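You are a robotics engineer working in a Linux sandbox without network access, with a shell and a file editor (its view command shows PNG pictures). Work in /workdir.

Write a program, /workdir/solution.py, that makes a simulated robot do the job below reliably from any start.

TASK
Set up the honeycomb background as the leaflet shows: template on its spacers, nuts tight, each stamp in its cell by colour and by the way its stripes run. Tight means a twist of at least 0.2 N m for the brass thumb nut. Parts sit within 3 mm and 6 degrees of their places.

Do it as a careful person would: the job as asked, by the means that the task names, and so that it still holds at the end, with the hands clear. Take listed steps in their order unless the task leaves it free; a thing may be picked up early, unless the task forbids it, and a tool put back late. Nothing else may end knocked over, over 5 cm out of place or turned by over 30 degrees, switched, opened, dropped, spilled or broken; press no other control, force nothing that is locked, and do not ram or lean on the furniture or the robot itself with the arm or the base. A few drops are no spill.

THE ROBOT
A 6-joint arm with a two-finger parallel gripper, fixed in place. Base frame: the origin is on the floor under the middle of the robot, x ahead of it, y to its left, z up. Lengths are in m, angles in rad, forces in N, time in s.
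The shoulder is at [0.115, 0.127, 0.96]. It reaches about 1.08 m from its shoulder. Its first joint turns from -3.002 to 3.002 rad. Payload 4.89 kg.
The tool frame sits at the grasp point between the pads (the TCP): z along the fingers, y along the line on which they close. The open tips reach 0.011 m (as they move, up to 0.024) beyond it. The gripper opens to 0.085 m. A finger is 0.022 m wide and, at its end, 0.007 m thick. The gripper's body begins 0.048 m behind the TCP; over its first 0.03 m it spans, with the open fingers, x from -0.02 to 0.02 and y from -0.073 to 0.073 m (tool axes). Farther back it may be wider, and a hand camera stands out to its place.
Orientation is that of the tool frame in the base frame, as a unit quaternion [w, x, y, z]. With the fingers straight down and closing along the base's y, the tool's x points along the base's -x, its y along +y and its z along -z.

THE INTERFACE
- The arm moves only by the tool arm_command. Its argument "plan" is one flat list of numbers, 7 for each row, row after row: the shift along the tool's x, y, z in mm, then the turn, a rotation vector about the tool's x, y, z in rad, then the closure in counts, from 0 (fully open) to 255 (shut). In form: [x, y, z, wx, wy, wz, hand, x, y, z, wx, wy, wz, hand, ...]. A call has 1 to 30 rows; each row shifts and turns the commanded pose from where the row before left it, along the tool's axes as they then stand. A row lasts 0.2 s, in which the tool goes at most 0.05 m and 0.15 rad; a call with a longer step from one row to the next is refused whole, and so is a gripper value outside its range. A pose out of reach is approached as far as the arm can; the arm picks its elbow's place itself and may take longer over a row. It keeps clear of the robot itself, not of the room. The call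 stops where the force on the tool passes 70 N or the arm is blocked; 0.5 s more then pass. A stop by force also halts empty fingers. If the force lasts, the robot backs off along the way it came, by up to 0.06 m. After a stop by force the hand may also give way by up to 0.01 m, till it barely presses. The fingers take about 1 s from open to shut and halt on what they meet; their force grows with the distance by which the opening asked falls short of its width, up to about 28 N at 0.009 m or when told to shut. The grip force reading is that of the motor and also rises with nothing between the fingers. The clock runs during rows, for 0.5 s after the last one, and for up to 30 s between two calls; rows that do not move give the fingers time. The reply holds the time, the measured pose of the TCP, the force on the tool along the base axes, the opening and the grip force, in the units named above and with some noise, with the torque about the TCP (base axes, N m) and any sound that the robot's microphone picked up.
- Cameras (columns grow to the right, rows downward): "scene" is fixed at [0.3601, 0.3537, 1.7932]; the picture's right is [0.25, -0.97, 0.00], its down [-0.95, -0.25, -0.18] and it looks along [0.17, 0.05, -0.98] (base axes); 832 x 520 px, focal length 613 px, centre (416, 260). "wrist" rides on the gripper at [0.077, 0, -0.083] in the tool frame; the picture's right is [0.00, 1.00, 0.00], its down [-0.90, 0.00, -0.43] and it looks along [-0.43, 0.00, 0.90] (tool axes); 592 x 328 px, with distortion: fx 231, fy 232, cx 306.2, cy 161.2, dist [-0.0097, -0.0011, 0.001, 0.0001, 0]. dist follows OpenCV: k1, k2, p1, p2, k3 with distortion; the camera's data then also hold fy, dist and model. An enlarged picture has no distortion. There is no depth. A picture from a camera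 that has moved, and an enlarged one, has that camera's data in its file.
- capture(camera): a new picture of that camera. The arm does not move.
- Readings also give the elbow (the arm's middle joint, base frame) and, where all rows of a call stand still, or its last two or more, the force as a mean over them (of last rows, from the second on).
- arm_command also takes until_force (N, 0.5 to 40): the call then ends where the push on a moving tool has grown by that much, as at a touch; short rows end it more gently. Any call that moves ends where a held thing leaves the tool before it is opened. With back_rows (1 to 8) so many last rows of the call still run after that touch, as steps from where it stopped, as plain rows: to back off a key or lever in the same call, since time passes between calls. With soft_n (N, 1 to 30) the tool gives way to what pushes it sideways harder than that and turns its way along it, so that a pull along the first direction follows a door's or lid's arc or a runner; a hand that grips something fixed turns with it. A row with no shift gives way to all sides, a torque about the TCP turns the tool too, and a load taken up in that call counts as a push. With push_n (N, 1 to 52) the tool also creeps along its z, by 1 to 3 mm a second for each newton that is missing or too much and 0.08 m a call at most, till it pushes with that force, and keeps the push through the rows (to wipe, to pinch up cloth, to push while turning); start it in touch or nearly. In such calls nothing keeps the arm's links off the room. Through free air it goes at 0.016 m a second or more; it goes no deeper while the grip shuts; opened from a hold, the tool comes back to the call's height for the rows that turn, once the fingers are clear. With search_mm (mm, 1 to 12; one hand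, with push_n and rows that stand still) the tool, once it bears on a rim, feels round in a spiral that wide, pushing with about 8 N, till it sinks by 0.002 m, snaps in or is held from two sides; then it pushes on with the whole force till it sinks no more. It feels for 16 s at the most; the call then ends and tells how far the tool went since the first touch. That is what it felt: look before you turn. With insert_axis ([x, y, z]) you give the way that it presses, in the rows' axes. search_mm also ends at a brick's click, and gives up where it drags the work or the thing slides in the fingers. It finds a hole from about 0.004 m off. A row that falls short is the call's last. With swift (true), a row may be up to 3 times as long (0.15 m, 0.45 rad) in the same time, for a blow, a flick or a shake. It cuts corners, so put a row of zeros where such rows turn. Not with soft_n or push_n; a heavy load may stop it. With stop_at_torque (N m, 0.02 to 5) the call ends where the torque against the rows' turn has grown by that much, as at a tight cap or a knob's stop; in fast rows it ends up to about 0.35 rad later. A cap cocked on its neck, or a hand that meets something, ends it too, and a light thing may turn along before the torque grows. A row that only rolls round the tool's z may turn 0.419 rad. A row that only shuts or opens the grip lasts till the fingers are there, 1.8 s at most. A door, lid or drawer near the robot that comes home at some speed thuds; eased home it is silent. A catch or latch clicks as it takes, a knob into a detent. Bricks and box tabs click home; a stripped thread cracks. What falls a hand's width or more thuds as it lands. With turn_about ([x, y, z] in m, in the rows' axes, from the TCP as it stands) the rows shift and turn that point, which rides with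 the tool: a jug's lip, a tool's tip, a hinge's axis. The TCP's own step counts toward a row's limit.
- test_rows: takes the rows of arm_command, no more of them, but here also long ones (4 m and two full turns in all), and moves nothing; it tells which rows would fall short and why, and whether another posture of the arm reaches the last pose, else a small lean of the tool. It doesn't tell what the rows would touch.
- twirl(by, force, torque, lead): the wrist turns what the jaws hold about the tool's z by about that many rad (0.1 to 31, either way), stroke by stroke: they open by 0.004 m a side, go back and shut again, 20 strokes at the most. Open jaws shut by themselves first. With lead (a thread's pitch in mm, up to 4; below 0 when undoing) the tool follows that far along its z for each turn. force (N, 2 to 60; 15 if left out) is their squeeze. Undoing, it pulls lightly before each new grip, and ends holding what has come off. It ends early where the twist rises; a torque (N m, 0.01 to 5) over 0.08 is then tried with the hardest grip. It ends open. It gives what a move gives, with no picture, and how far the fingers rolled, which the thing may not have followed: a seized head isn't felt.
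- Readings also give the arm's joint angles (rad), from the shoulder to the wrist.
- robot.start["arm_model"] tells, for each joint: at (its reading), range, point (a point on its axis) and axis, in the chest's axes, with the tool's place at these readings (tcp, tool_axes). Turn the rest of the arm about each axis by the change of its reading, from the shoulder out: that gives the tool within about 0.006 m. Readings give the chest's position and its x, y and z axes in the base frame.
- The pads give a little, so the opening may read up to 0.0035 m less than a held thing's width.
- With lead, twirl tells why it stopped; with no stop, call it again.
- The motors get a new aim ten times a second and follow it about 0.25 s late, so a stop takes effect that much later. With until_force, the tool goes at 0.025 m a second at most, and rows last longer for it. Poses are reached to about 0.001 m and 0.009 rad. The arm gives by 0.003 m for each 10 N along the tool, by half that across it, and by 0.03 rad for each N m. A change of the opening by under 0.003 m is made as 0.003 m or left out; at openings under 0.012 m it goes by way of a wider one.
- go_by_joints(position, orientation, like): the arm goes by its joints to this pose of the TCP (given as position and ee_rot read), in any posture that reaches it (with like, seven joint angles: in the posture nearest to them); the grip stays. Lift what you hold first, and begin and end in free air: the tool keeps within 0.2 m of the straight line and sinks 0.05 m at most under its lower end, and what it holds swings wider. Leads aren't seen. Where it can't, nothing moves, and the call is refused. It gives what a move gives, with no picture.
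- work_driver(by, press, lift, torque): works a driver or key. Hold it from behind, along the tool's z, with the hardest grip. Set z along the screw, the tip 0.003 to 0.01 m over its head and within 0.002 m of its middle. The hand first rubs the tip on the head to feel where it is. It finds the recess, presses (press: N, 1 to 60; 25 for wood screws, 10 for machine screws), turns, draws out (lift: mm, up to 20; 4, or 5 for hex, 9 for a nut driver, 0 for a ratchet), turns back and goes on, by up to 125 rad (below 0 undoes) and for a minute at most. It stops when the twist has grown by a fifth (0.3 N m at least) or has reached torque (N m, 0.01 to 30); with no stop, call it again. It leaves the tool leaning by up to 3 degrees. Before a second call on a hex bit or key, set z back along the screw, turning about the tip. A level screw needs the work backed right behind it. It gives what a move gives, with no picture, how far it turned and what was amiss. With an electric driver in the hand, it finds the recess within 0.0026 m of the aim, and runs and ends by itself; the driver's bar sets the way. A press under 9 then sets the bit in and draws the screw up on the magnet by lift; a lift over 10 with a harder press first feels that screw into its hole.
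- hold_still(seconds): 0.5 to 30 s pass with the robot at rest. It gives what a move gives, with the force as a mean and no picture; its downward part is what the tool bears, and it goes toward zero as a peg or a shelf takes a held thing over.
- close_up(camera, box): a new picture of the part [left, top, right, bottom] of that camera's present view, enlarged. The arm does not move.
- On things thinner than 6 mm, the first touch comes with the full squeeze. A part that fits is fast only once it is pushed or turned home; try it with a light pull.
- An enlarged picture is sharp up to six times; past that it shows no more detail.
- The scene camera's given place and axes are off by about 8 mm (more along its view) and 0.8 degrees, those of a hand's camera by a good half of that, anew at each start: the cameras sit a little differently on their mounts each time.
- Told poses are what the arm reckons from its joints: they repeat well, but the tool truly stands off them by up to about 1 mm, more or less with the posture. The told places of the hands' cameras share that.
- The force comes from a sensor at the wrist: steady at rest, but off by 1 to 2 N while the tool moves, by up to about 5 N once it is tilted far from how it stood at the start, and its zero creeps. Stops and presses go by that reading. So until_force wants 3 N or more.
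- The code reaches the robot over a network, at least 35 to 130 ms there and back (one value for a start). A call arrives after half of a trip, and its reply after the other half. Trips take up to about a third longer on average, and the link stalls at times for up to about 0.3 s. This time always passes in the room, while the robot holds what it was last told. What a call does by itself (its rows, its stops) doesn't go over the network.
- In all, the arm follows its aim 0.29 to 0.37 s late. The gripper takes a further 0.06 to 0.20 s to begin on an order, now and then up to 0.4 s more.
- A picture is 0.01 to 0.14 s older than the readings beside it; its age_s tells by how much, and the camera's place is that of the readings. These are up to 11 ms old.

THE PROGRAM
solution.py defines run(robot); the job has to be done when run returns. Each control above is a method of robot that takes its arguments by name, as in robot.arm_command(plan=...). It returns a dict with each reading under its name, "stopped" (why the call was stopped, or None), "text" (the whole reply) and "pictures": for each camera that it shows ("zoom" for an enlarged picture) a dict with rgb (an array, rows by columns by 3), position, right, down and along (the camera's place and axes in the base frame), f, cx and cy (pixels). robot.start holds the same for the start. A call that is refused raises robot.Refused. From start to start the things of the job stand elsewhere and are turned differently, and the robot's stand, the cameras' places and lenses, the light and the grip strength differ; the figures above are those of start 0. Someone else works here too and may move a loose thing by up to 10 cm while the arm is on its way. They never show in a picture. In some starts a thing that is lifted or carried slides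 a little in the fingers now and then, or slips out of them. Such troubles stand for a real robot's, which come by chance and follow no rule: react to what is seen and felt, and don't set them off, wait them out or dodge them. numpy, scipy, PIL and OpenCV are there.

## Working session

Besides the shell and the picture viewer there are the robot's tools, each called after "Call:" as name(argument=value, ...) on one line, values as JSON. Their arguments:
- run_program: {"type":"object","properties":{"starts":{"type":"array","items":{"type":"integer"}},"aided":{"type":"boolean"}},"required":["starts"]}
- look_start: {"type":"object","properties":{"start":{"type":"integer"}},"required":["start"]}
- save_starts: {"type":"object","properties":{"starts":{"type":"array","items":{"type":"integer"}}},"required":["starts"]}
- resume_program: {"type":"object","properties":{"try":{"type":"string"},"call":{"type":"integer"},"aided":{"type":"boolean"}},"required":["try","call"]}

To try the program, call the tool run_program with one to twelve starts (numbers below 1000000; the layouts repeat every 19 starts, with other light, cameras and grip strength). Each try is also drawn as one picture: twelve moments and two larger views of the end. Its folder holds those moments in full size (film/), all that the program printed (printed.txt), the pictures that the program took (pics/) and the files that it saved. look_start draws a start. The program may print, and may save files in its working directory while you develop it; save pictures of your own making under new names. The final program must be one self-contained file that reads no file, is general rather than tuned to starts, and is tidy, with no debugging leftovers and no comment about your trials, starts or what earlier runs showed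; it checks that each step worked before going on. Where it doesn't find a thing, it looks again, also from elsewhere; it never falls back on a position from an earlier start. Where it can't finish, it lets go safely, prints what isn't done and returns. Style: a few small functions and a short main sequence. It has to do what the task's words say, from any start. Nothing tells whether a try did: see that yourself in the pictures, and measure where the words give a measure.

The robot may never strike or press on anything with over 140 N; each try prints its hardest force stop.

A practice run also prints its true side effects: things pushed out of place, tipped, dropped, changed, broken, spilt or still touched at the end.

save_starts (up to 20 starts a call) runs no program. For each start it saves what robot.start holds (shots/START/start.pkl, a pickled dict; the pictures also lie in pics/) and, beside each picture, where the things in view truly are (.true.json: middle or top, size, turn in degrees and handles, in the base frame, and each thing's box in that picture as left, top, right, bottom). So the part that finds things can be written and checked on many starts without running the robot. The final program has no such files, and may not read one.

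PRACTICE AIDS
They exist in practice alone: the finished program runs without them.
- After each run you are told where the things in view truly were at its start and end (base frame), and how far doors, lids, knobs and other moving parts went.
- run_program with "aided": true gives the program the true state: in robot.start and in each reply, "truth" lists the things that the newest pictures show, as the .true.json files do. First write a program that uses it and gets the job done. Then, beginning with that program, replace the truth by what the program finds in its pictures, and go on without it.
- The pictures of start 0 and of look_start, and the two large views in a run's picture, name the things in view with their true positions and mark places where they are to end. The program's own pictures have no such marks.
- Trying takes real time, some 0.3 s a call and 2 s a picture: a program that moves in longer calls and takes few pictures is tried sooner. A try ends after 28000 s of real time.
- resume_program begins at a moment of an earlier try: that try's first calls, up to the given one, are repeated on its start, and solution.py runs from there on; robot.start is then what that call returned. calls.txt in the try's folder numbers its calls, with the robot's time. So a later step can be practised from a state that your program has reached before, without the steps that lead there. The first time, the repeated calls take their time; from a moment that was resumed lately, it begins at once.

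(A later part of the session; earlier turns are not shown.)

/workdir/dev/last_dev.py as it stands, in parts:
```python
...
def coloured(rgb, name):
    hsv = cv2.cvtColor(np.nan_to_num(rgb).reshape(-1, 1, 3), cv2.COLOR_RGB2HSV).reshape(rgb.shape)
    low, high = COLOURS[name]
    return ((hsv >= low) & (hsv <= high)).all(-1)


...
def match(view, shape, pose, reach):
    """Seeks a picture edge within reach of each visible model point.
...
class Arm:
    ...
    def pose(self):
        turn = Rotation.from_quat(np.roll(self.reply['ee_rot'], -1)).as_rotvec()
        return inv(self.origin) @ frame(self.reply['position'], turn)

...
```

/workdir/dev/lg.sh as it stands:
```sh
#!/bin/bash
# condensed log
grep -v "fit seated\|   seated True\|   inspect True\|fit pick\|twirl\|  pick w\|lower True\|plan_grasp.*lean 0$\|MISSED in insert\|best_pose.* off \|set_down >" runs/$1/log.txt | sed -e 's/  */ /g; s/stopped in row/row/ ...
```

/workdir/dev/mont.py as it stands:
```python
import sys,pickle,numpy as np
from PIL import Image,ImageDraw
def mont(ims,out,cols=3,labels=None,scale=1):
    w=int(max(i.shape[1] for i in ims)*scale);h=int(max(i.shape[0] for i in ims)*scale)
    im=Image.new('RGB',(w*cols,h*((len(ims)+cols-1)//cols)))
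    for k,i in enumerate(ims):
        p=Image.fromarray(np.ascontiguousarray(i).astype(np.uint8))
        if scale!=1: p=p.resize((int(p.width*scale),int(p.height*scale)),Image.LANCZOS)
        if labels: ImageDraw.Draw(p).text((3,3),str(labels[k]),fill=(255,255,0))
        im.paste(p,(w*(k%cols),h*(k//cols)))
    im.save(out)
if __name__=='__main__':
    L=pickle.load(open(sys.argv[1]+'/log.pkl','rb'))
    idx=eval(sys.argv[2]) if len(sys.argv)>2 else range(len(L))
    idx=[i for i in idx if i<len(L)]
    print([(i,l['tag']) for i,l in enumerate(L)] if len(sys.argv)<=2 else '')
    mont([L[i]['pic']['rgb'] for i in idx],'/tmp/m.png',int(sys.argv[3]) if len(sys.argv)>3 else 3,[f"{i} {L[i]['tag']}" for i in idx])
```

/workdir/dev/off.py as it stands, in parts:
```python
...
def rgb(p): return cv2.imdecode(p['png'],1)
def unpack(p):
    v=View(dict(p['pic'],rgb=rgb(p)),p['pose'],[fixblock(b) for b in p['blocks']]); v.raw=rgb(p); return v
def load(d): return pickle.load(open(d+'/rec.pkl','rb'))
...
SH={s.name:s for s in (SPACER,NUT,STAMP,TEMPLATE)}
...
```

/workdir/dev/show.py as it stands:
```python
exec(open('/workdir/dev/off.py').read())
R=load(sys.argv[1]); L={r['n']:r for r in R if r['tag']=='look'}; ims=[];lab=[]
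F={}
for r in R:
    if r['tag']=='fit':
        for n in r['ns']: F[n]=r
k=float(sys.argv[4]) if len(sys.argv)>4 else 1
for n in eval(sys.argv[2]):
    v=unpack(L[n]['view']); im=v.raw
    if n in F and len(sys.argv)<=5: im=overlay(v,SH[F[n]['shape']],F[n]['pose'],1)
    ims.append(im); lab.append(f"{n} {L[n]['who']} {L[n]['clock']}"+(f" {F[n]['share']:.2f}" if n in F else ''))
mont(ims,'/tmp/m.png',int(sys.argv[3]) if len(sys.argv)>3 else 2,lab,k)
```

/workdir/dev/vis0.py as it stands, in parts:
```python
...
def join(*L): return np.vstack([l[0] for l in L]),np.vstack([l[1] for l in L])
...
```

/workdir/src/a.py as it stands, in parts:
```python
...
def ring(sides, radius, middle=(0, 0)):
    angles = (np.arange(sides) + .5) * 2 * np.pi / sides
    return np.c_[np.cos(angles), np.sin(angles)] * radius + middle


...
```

```bash
cd /workdir && dev/lg.sh 019_start10 3,230 | grep -v "survey" | cut -c1-120
```

```text
[ 23.5] install > ===== white spacer [-100. 0. 0.]
[ 32.9] bp [13, 14] 0.96 at [-220. -167.2 -11. ] tilt 0.4
[ 60.5] install > ===== white spacer [100. 0. 0.]
[ 70.0] bp [20, 21] 0.77 at [-295.8 -219.5 -10.3] tilt 90.7
[ 70.0] pg tool [-293.5 -229.7 10.5] [ -30. -273. -219.] held [-4.5 0. 22.9] lean 75
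[ 88.6] send 5 {'until_force': 4} at [-277.8 -152.2 11.3] [-520. 954. 909.] F [1.9, -0.1, -1.7] w 0.0182 row 5: 
[ 91.6] set_down near [-292. -162. 0.]
[ 102.0] bp [24, 25] 0.96 at [-290.7 -161.1 -10.8] tilt 0.4
[ 123.9] send 11 {'until_force': 5} at [100. -1.2 43. ] [-4. -2. -1.] F [0.0, 0.2, 0.4] w 0.0182 row 7: 
[ 125.0] send 6 {'until_force': 7} at [100. -1.2 43. ] [-4. -2. -1.] F [0.1, 0.2, 0.6] w 0.0182 row 3: 
[ 126.2] send 6 {'until_force': 7} at [100. -1.2 43. ] [-4. -2. -1.] F [0.2, 0.1, 0.5] w 0.0182 row 3: 
[ 127.4] send 6 {'until_force': 7} at [100. -1.2 43. ] [-4. -2. -1.] F [0.4, 0.2, 0.6] w 0.0182 row 3: 
[ 134.0] install > ===== pink template [ 0. 0. 10.]
[ 144.4] bp [31, 32] 0.70 at [-264.9 -0.4 -2.3] tilt 0.4
[ 165.3] send 8 {'until_force': 5} at [-0.5 0.6 34.7] [-4. 9. -4.] F [0.3, 0.3, 0.8] w 0.0061 row 8: 
[ 173.5] install > ===== gold thumb nut [-100. 0. 26.]
[ 183.5] bp [38, 39] 0.80 at [-196.4 -218.4 -17.6] tilt 12.9
[ 203.0] send 4 {'until_force': 5} at [-100.6 -0.1 54.9] [-12. 30. 117.] F [0.5, -0.1, 0.4] w 0.0258 row 4: 
[ 209.8] seated False
[ 215.8] install > ===== gold thumb nut [100. 0. 26.]
[ 224.4] bp [47, 48] 0.79 at [ -92.9 -209.7 -10.4] tilt 0.5
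[ 235.5] DROP at [ -92.1 -209.2 25.5]
[ 238.1] MISSED in carry line 762 w 0.0
[ 250.4] bp [51, 52] 0.84 at [ -91.8 -209.4 -10.4] tilt 0.6
[ 270.3] send 4 {'until_force': 5} at [99.5 0.3 53.5] [-11. 21. 219.] F [0.0, -0.4, 0.6] w 0.0274 row 4: 
[ 277.9] seated False
[ 286.1] install > ===== gold stamp [-40.5 34.6 0. ]
[ 297.7] bp [63, 64] 0.73 at [189.9 -80.1 -10.6] tilt 0.3
[ 314.3] DROP at [-40.5 34.6 84. ]
[ 316.8] MISSED in carry line 762 w 0.0
[ 323.3] install > ===== copper stamp [-0.5 34.6 0. ]
[ 331.8] bp [69, 70] 0.84 at [340.1 -9.7 -10.9] tilt 0.3
[ 347.2] DROP at [ 75.3 24.9 101.6]
[ 349.8] MISSED in carry line 762 w 0.0
[ 361.9] bp [73, 74] 0.72 at [ 219.9 -218. -13.6] tilt 21.2
[ 361.9] pg tool [ 219.8 -235.1 37.4] [ 1. -195. 10.] held [-6.9 -0. 53.4] lean 10
[ 392.6] install > ===== teal stamp [39.5 34.6 0. ]
[ 401.3] bp [80, 81] 0.87 at [ 251.1 -124.7 -10.7] tilt 0.4
[ 428.3] install > ===== copper stamp [-60.5 -0.1 0. ]
[ 437.3] bp [87, 88] 0.79 at [273.8 -17.7 -10.9] tilt 0.2
[ 452.0] DROP at [18.3 -4.3 84.5]
[ 454.4] MISSED in carry line 762 w 0.0
[ 465.2] bp [91, 92] 0.54 at [20. 40.2 -2.5] tilt 20.2
[ 465.2] pg tool [-1.6 32.8 52.9] [ 665. 474. -1814.] held [-18.3 -0. 57. ] lean 20
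[ 480.8] MISSED in pick line 740 w 0.0851
[ 491.3] bp [95, 96] 0.58 at [-2.7 26.9 36.7] tilt 165.5
[ 491.3] inspect False
[ 509.7] bp [98, 99] 0.82 at [179.9 84.6 -10.7] tilt 0.4
[ 536.5] install > ===== gold stamp [-20.5 -0.1 0. ]
[ 544.3] bp [105, 106] 0.72 at [189.9 -10. -10.5] tilt 0.3
[ 570.1] install > ===== gold stamp [19.5 -0.1 0. ]
[ 582.5] bp [113, 114] 0.77 at [280.8 44.4 -11. ] tilt 0.2
[ 599.0] DROP at [19.4 -0.7 97.1]
[ 601.6] MISSED in carry line 762 w 0.0
[ 607.9] seated False
[ 615.6] bp [119, 120] 0.60 at [18.1 -0. 8.8] tilt 11.4
[ 623.2] send 12 {'until_force': 6} at [28.4 2.6 67.9] [-189. 43. 55.] F [0.2, -0.1, 0.7] w 0.0308 row 12: 
[ 623.2] MISSED in pick line 744 w 0.0308
[ 629.9] install > ===== copper stamp [59.5 -0.1 0. ]
[ 637.2] bp [125, 126] 0.54 at [ -1.4 55.3 -12.3] tilt 19.6
[ 637.2] MISSED in pg line 726 w 0.0851
[ 666.6] bp [130, 131] 0.40 at [135.5 73.7 10.7] tilt 161.8
[ 666.6] inspect False
[ 714.4] bp [137, 138] 0.53 at [-0.4 55.1 -9.3] tilt 20.7
[ 714.4] MISSED in pg line 726 w 0.0851
[ 746.4] bp [142, 143] 0.37 at [138.5 61.2 16.8] tilt 158.6
[ 746.4] inspect False
[ 792.6] bp [149, 150] 0.57 at [ -0.1 55.2 -10.4] tilt 20.3
[ 792.6] MISSED in pg line 726 w 0.0851
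[ 825.7] bp [154, 155] 0.34 at [145.4 57.3 27.5] tilt 162.0
[ 825.7] inspect False
[ 876.5] bp [161, 162] 0.55 at [-0.2 55. -9.7] tilt 20.6
[ 876.5] MISSED in pg line 726 w 0.0851
[ 908.1] bp [166, 167] 0.41 at [136.8 71.1 10.8] tilt 168.5
[ 908.1] inspect False
[ 956.3] bp [173, 174] 0.52 at [ -0.3 55. -10.3] tilt 20.7
[ 956.3] MISSED in pg line 726 w 0.0851
[ 987.8] bp [178, 179] 0.37 at [135.5 61.5 16.6] tilt 152.3
[ 987.8] inspect False
[1036.1] bp [185, 186] 0.53 at [10.3 49. -8.7] tilt 16.8
[1036.1] MISSED in pg line 726 w 0.0851
[1064.8] bp [189, 190] 0.43 at [135.6 73.6 10. ] tilt 163.3
[1064.8] inspect False
[1117.3] bp [197, 198] 0.55 at [-0.2 54.9 -9.6] tilt 20.6
[1117.3] MISSED in pg line 726 w 0.0851
[1147.7] bp [202, 203] 0.35 at [132.8 78. 5.7] tilt 90.4
[1147.7] inspect False
[1198.8] bp [209, 210] 0.54 at [-0.1 54.5 -9.6] tilt 20.4
[1198.8] MISSED in pg line 726 w 0.0851
[1231.3] bp [214, 215] 0.32 at [133.4 77.2 6.3] tilt 89.0
[1231.3] inspect False
[1281.5] bp [221, 222] 0.58 at [ -1.4 55.3 -12.2] tilt 20.1
[1281.5] MISSED in pg line 726 w 0.0851
[1314.6] bp [226, 227] 0.34 at [139.4 57.5 14.5] tilt 137.9
[1314.6] inspect False
[1363.9] bp [233, 234] 0.54 at [ -1.1 55.2 -11.8] tilt 20.0
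[1363.9] MISSED in pg line 726 w 0.0851
[1396.9] bp [238, 239] 0.32 at [134.1 76.1 6. ] tilt 84.6
[1396.9] inspect False
[1445.8] bp [245, 246] 0.52 at [-0.4 55.1 -9.8] tilt 20.5
[1445.8] MISSED in pg line 726 w 0.0851
[1475.6] bp [250, 251] 0.42 at [135.1 73.6 9.7] tilt 163.1
[1475.6] inspect False
[1522.3] bp [257, 258] 0.59 at [-1.3 29.6 37.5] tilt 170.1
[1522.3] inspect False
[1540.7] bp [259, 260] 0.61 at [ 59.7 -12.2 21.9] tilt 63.6
[1540.7] MISSED in pg line 726 w 0.0851
[1557.2] bp [262, 263] 0.40 at [ 66.2 -14.5 46.2] tilt 105.9
[1557.2] inspect False
[1583.0] bp [265, 266] 0.40 at [135.4 62.5 15.6] tilt 151.3
[1583.0] inspect False
```

```bash
cd /workdir && dev/lg.sh 019_start17 3,230 | grep -v "survey\|send\|install" | cut -c1-120; OMP_NUM_THREADS=1 python dev/show.py runs/019_start10 "[91,92,93,95,119,121,125,130]" 2
```

```text
[ 35.0] bp [14, 15] 0.97 at [-285.8 -216.9 -14.9] tilt 30.8
[ 35.0] pg tool [-286. -228.4 8.7] [ 5. -451. 22.] held [ 0. 0. 26.3] lean 5
[ 48.5] DROP at [-208.5 -182.3 75.9]
[ 51.1] MISSED in carry line 762 w 0.0
[ 63.1] bp [18, 19] 0.79 at [-264.3 -168.8 -1.4] tilt 90.3
[ 63.1] pg tool [-266.3 -179. 18.2] [ 25. -266. 187.] held [-4.8 -0. 21.6] lean 75
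[ 85.2] set_down near [-268. -162. 0.]
[ 95.5] bp [22, 23] 0.98 at [-265.5 -160.6 -10.7] tilt 0.5
[ 105.0] MISSED in pick line 747 w 0.0
[ 117.1] bp [26, 27] 0.89 at [-197.2 -181.3 -11.1] tilt 0.5
[ 154.5] bp [33, 34] 0.89 at [-380. -200.1 -10.7] tilt 0.5
[ 165.6] DROP at [-380.4 -200.3 22.4]
[ 168.2] MISSED in carry line 762 w 0.0
[ 180.3] bp [37, 38] 0.96 at [-380.3 -199.6 -10.7] tilt 0.4
[ 222.3] bp [44, 45] 0.72 at [-265.1 -0.3 -2.6] tilt 0.3
[ 261.3] bp [51, 52] 0.85 at [ -95. -208. -10.9] tilt 0.4
[ 287.0] seated False
[ 299.6] bp [60, 61] 0.81 at [-222.9 -212.6 -13.6] tilt 47.3
[ 299.6] pg tool [-223.1 -228.7 9.4] [ 2. -476. 7.] held [-3.8 -0. 27.8] lean 20
[ 314.8] DROP at [ -60.9 -171.2 28. ]
[ 317.3] MISSED in carry line 762 w 0.0
[ 329.3] bp [64, 65] 0.85 at [ -60. -163.4 -10.9] tilt 0.4
[ 361.7] seated False
[ 377.1] bp [75, 76] 0.78 at [163.1 -68. -11. ] tilt 0.3
[ 388.0] DROP at [162.5 -67.6 58.6]
[ 390.3] MISSED in carry line 762 w 0.0
[ 400.8] bp [79, 80] 0.79 at [162.3 -67.7 -11.3] tilt 0.2
[ 434.3] bp [86, 87] 0.74 at [265.2 -9.8 -11.3] tilt 0.2
[ 469.9] bp [93, 94] 0.79 at [265.3 -79.9 -11. ] tilt 0.2
[ 505.6] bp [100, 101] 0.77 at [340.1 -10. -10.7] tilt 0.3
[ 517.9] DROP at [276.2 -8.8 64.2]
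[ 520.5] MISSED in carry line 762 w 0.0
[ 530.6] bp [104, 105] 0.78 at [314.5 -8.7 -11.3] tilt 0.2
[ 566.5] bp [111, 112] 0.70 at [398.6 -76.1 -14. ] tilt 21.4
[ 583.7] DROP at [ 75.3 -16.7 103. ]
[ 586.1] MISSED in carry line 762 w 0.0
[ 598.0] bp [115, 116] 0.73 at [189.4 18. -10.9] tilt 0.3
[ 631.9] bp [122, 123] 0.73 at [256.1 65.8 -10.7] tilt 0.3
[ 667.4] bp [129, 130] 0.72 at [160.1 78.9 -10.5] tilt 0.4
[ 706.3] bp [137, 138] 0.80 at [340.2 59.9 -11. ] tilt 0.1
[ 718.1] DROP at [340.6 59.5 47.5]
[ 720.6] MISSED in carry line 762 w 0.0
[ 733.0] bp [141, 142] 0.85 at [340.2 60.1 -11.2] tilt 0.0
[ 771.9] bp [148, 149] 0.79 at [ 146.2 -203.7 -11.1] tilt 0.5
[ 810.7] bp [156, 157] 0.59 at [164.2 -21.1 6.2] tilt 89.2
[ 810.7] pg tool [206.5 -20.2 20.5] [ -128. -125. -1587.] held [-39.4 0. 20.9] lean 80
[ 837.5] set_down near [206. -20. 0.]
[ 846.3] bp [160, 161] 0.77 at [205.2 -19.5 -10.8] tilt 0.3
[ 860.1] DROP at [ 95.2 -29.6 109.5]
[ 862.7] MISSED in carry line 762 w 0.0
[ 872.6] bp [164, 165] 0.57 at [164.1 -29. 6.3] tilt 89.8
[ 872.6] pg tool [182.3 -68.6 20. ] [ -56. -254. -429.] held [-38.6 0. 24.3] lean 75
[ 896.7] set_down near [184. -68. 0.]
[ 905.1] bp [168, 169] 0.73 at [183.2 -66.3 -10.9] tilt 0.3
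[ 933.4] end
```

View /tmp/m.png

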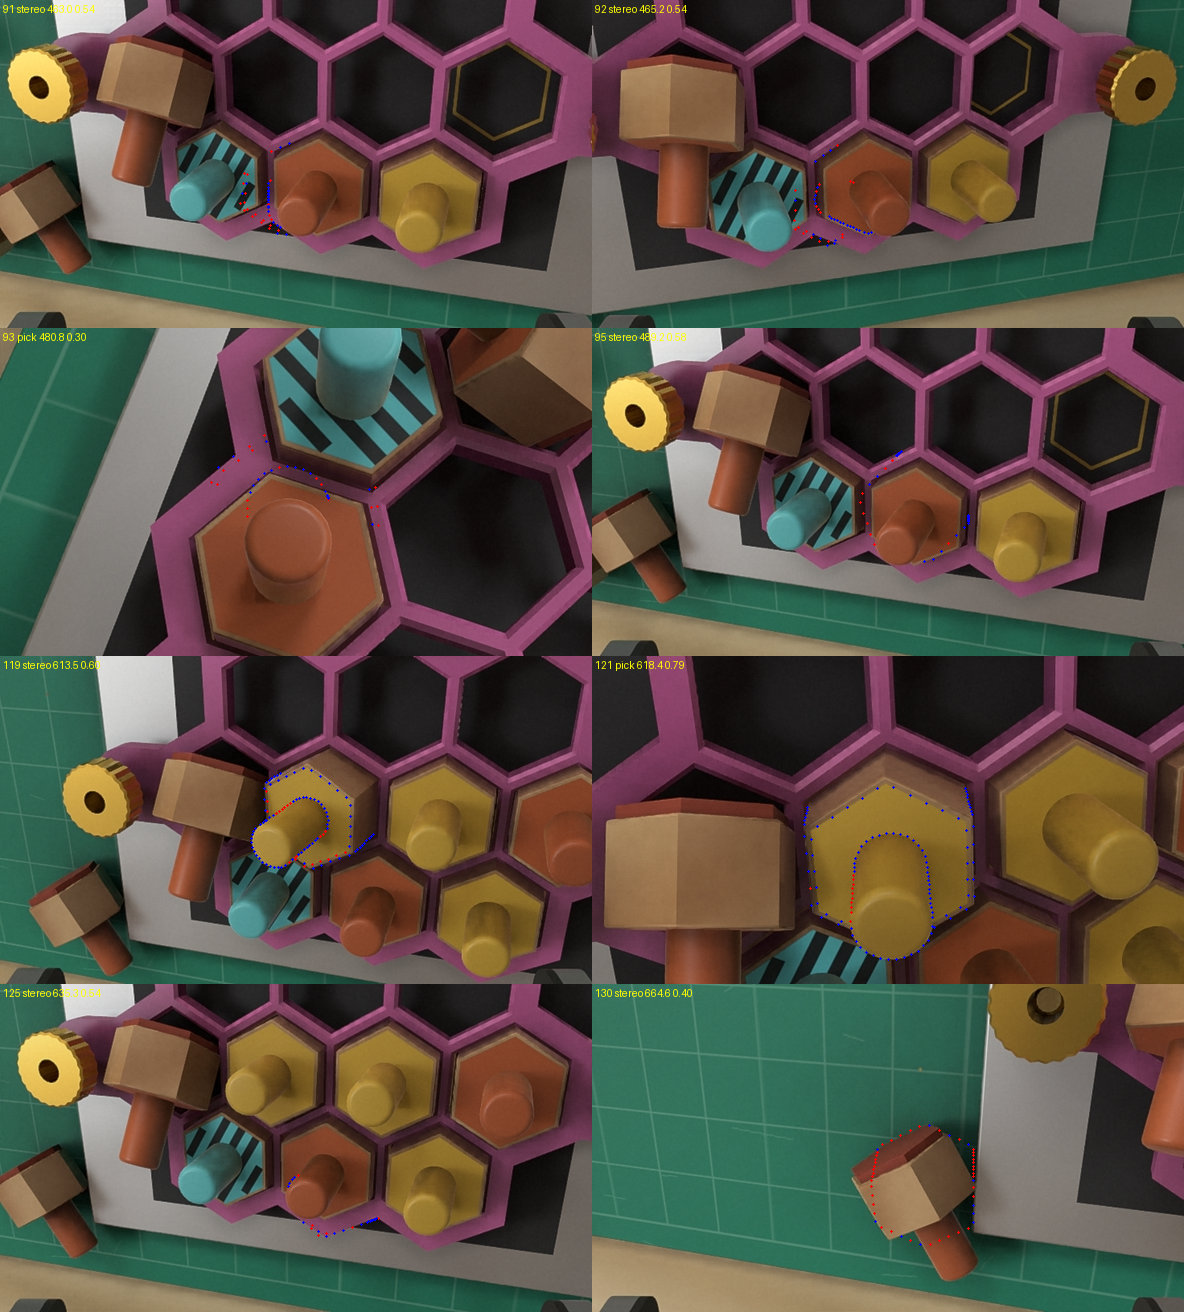

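```bash
cd /workdir && cat > dev/t_floor.py <<'EOF'
exec(open('/workdir/dev/off.py').read())
import collections
D=collections.defaultdict(list)
for run in sys.argv[1:]:
    R=load('runs/'+run); L={r['n']:r for r in R if r['tag']=='look'}
    for r in R:
        if r['tag']!='fit' or r['share']<.45: continue
        S=SH[r['shape']]; views=[unpack(L[n]['view']) for n in r['ns']]; pose=r['pose']
        across=np.concatenate([match(v,S,pose,.0006)[1] for v in views])
        facing=((across@pose[:2,:3].T@ring(12,1).T)**4).sum(0)/len(views)
        D[S.name,len(S.edges),r['who'],len(views)].append((round(facing.min(),1),run[-2:],r['ns'][0]))
for k,v in sorted(D.items()): v.sort(); print(k,len(v),' '.join(f'{a}({b}:{c})' for a,b,c in v[:18 if k[2]=='best' and k[3]==2 and k[0]=='stamp' else 4]),'median',v[len(v)//2][0])
EOF
OMP_NUM_THREADS=1 python dev/t_floor.py 019_start10 019_start17 017_start3 019_start4
```

```text
('spacer', 304, 'best', 1) 8 11.1(10:27) 11.1(t3:17) 12.3(17:40) 12.7(t4:17) median 13.8
('spacer', 304, 'best', 2) 14 21.7(t3:21) 22.6(10:20) 23.5(17:18) 26.4(17:33) median 26.8
('spacer', 304, 'pick', 1) 14 5.9(17:16) 8.9(t3:23) 11.2(17:20) 13.4(10:22) median 22.1
('spacer', 304, 'seated', 2) 8 20.5(t3:18) 21.3(10:28) 22.4(17:41) 22.4(t4:18) median 22.5
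('stamp', 598, 'best', 1) 24 11.9(17:151) 12.0(t3:123) 12.1(17:171) 12.3(17:125) median 13.4
('stamp', 598, 'best', 2) 55 4.3(10:173) 4.4(10:125) 4.4(10:221) 4.5(10:149) 4.6(10:233) 4.9(10:245) 5.1(10:197) 5.2(10:137) 5.3(10:209) 5.5(10:161) 5.6(10:185) 6.9(10:95) 7.6(10:91) 8.9(10:257) 23.0(10:119) 24.4(17:156) 26.5(17:111) 26.7(17:141) median 29.9
('stamp', 598, 'pick', 1) 36 7.6(17:166) 11.7(17:158) 16.7(10:75) 17.5(10:121) median 20.7
('stamp', 598, 'seated', 2) 26 22.7(t3:68) 24.0(17:97) 24.1(17:83) 24.2(17:145) median 25.6
('template', 516, 'best', 1) 3 30.6(17:47) 32.0(10:34) 32.8(t3:35) median 32.0
('template', 516, 'best', 2) 19 61.7(t3:32) 65.7(t4:28) 65.8(17:44) 65.8(t4:32) median 66.0
('template', 516, 'pick', 1) 4 58.5(t3:34) 60.4(10:33) 60.6(17:46) 60.9(t4:30) median 60.6
('template', 516, 'seated', 2) 6 30.5(t3:60) 32.5(17:72) 32.8(10:59) 57.2(10:35) median 57.2
('thumb nut', 432, 'best', 1) 6 11.7(t3:46) 11.9(17:54) 12.1(17:67) 13.0(t3:55) median 13.0
('thumb nut', 432, 'best', 2) 9 20.8(17:60) 21.2(17:51) 21.8(17:64) 22.6(t3:43) median 22.6
('thumb nut', 432, 'pick', 1) 9 4.5(17:62) 9.2(t3:41) 12.1(10:40) 18.2(17:66) median 18.6
('thumb nut', 432, 'seated', 2) 12 21.7(17:57) 21.9(17:70) 22.2(17:55) 22.3(17:68) median 22.6
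```

```bash
cd /workdir && ls runs/012_start114 runs/014_start114 | head -30; cat > dev/t_teal.py <<'EOF'
exec(open('/workdir/dev/off.py').read())
ims=[]
for run in ['015_start2','016_start7','017_start3','019_start10','019_start17']:
    R=load('runs/'+run); L=[r for r in R if r['tag']=='look' and r['who']=='survey' and .1<r['tool'][0,3]<.3]
    v=unpack(L[min(2,len(L)-1)]['view']); rgb=v.rgb+.004
    m=coloured(rgb,'mat'); q=rgb[...,2]/rgb[...,1]; q0=np.median(q[m]); t=coloured(rgb,'teal')
    print(run,q0,np.percentile(q[m]/q0,[1,50,90,97,99]))
    ims+=[v.raw, np.uint8(np.dstack([t&(q>1.1*q0),t&(q>1.15*q0),t&(q>1.2*q0)])*255)]
mont(ims,'/tmp/m.png',2,['']*10,.9)
EOF
OMP_NUM_THREADS=1 python dev/t_teal.py
```

```text
runs/012_start114:
calls.txt
film
film.png
log.txt
pics
printed.txt
rec.pkl
solution.py

runs/014_start114:
calls.txt
film
film.png
log.txt
pics
printed.txt
rec.pkl
solution.py
015_start2 0.84416145 [0.96 1.   1.02 1.04 1.05]Traceback (most recent call last):
  File "/workdir/dev/t_teal.py", line 5, in <module>
    v=unpack(L[min(2,len(L)-1)]['view']); rgb=v.rgb+.004
  File "<string>", line 9, in unpack
TypeError: 'numpy.ndarray' object is not callable
```

View /tmp/m.png

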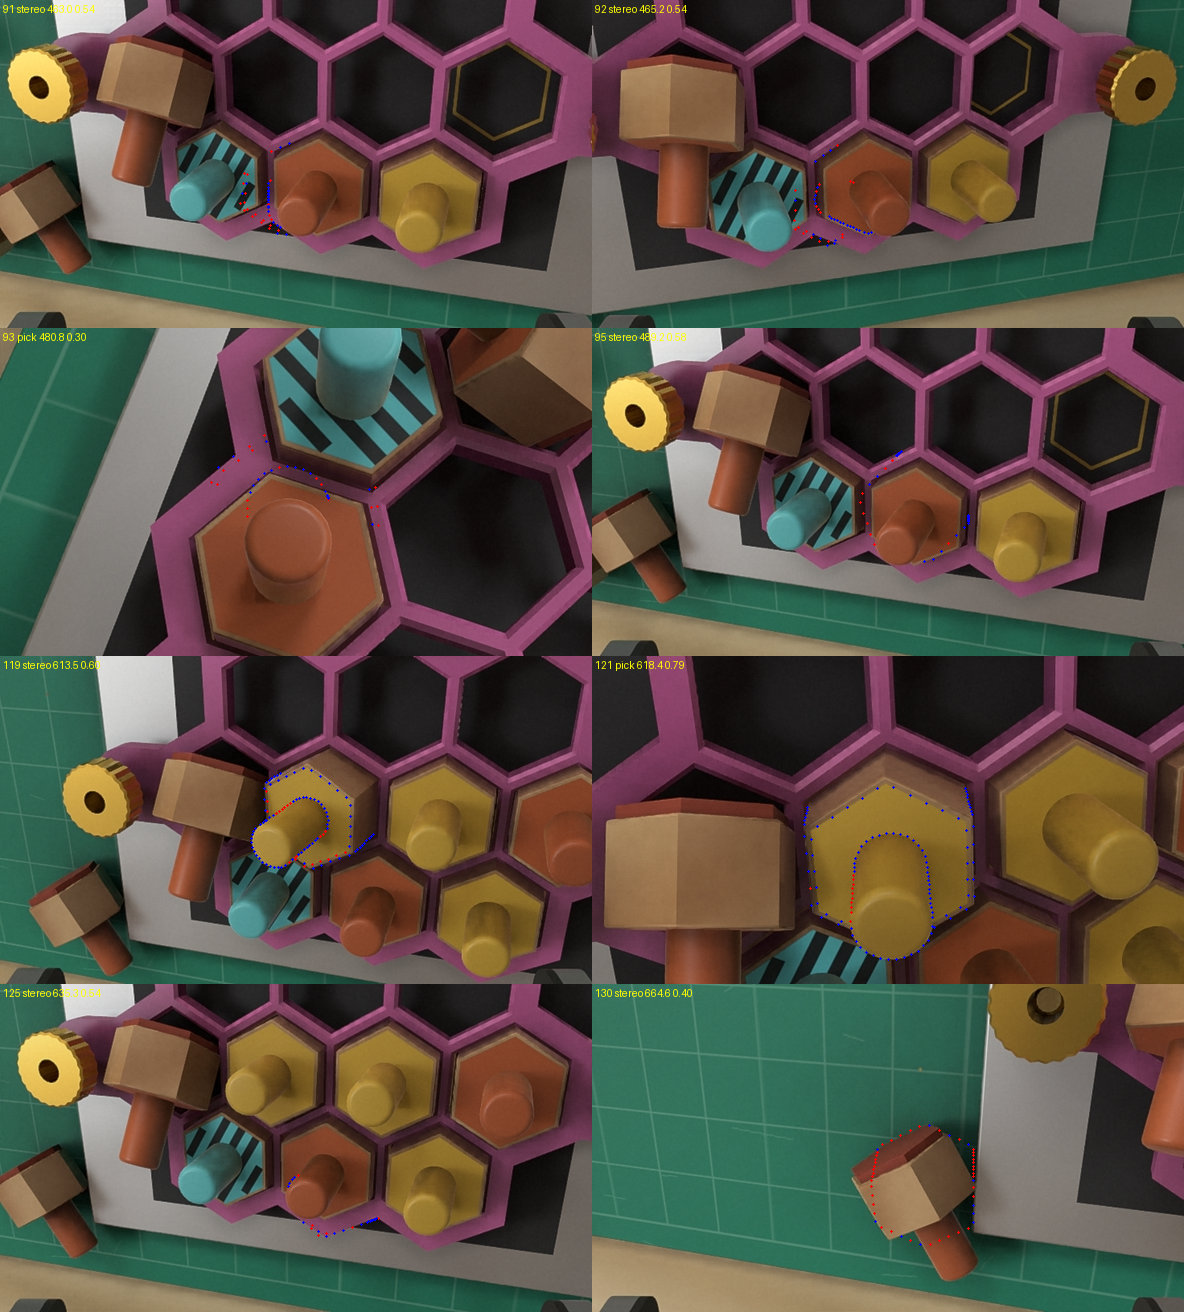

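```bash
cd /workdir && sed -i 's/rgb=v.rgb+.004/C=v.rgb+.004/; s/coloured(rgb,/coloured(C,/g; s/q=rgb\[...,2\]\/rgb\[...,1\]/q=C[...,2]\/C[...,1]/' dev/t_teal.py && sed -i "s/mont(ims,'\/tmp\/m.png',2,\[''\]\*10,.9)/mont(ims,'\/tmp\/m.png',2,['']*10,.7)/" dev/t_teal.py && OMP_NUM_THREADS=1 python dev/t_teal.py
```

```text
015_start2 0.84416145 [0.96 1.   1.02 1.04 1.05]
016_start7 0.7980236 [0.96 1.   1.02 1.03 1.04]
017_start3 0.77881974 [0.97 1.   1.02 1.04 1.05]
019_start10 0.79131424 [0.94 1.   1.02 1.03 1.04]
019_start17 0.80306447 [0.96 1.   1.03 1.04 1.05]
```

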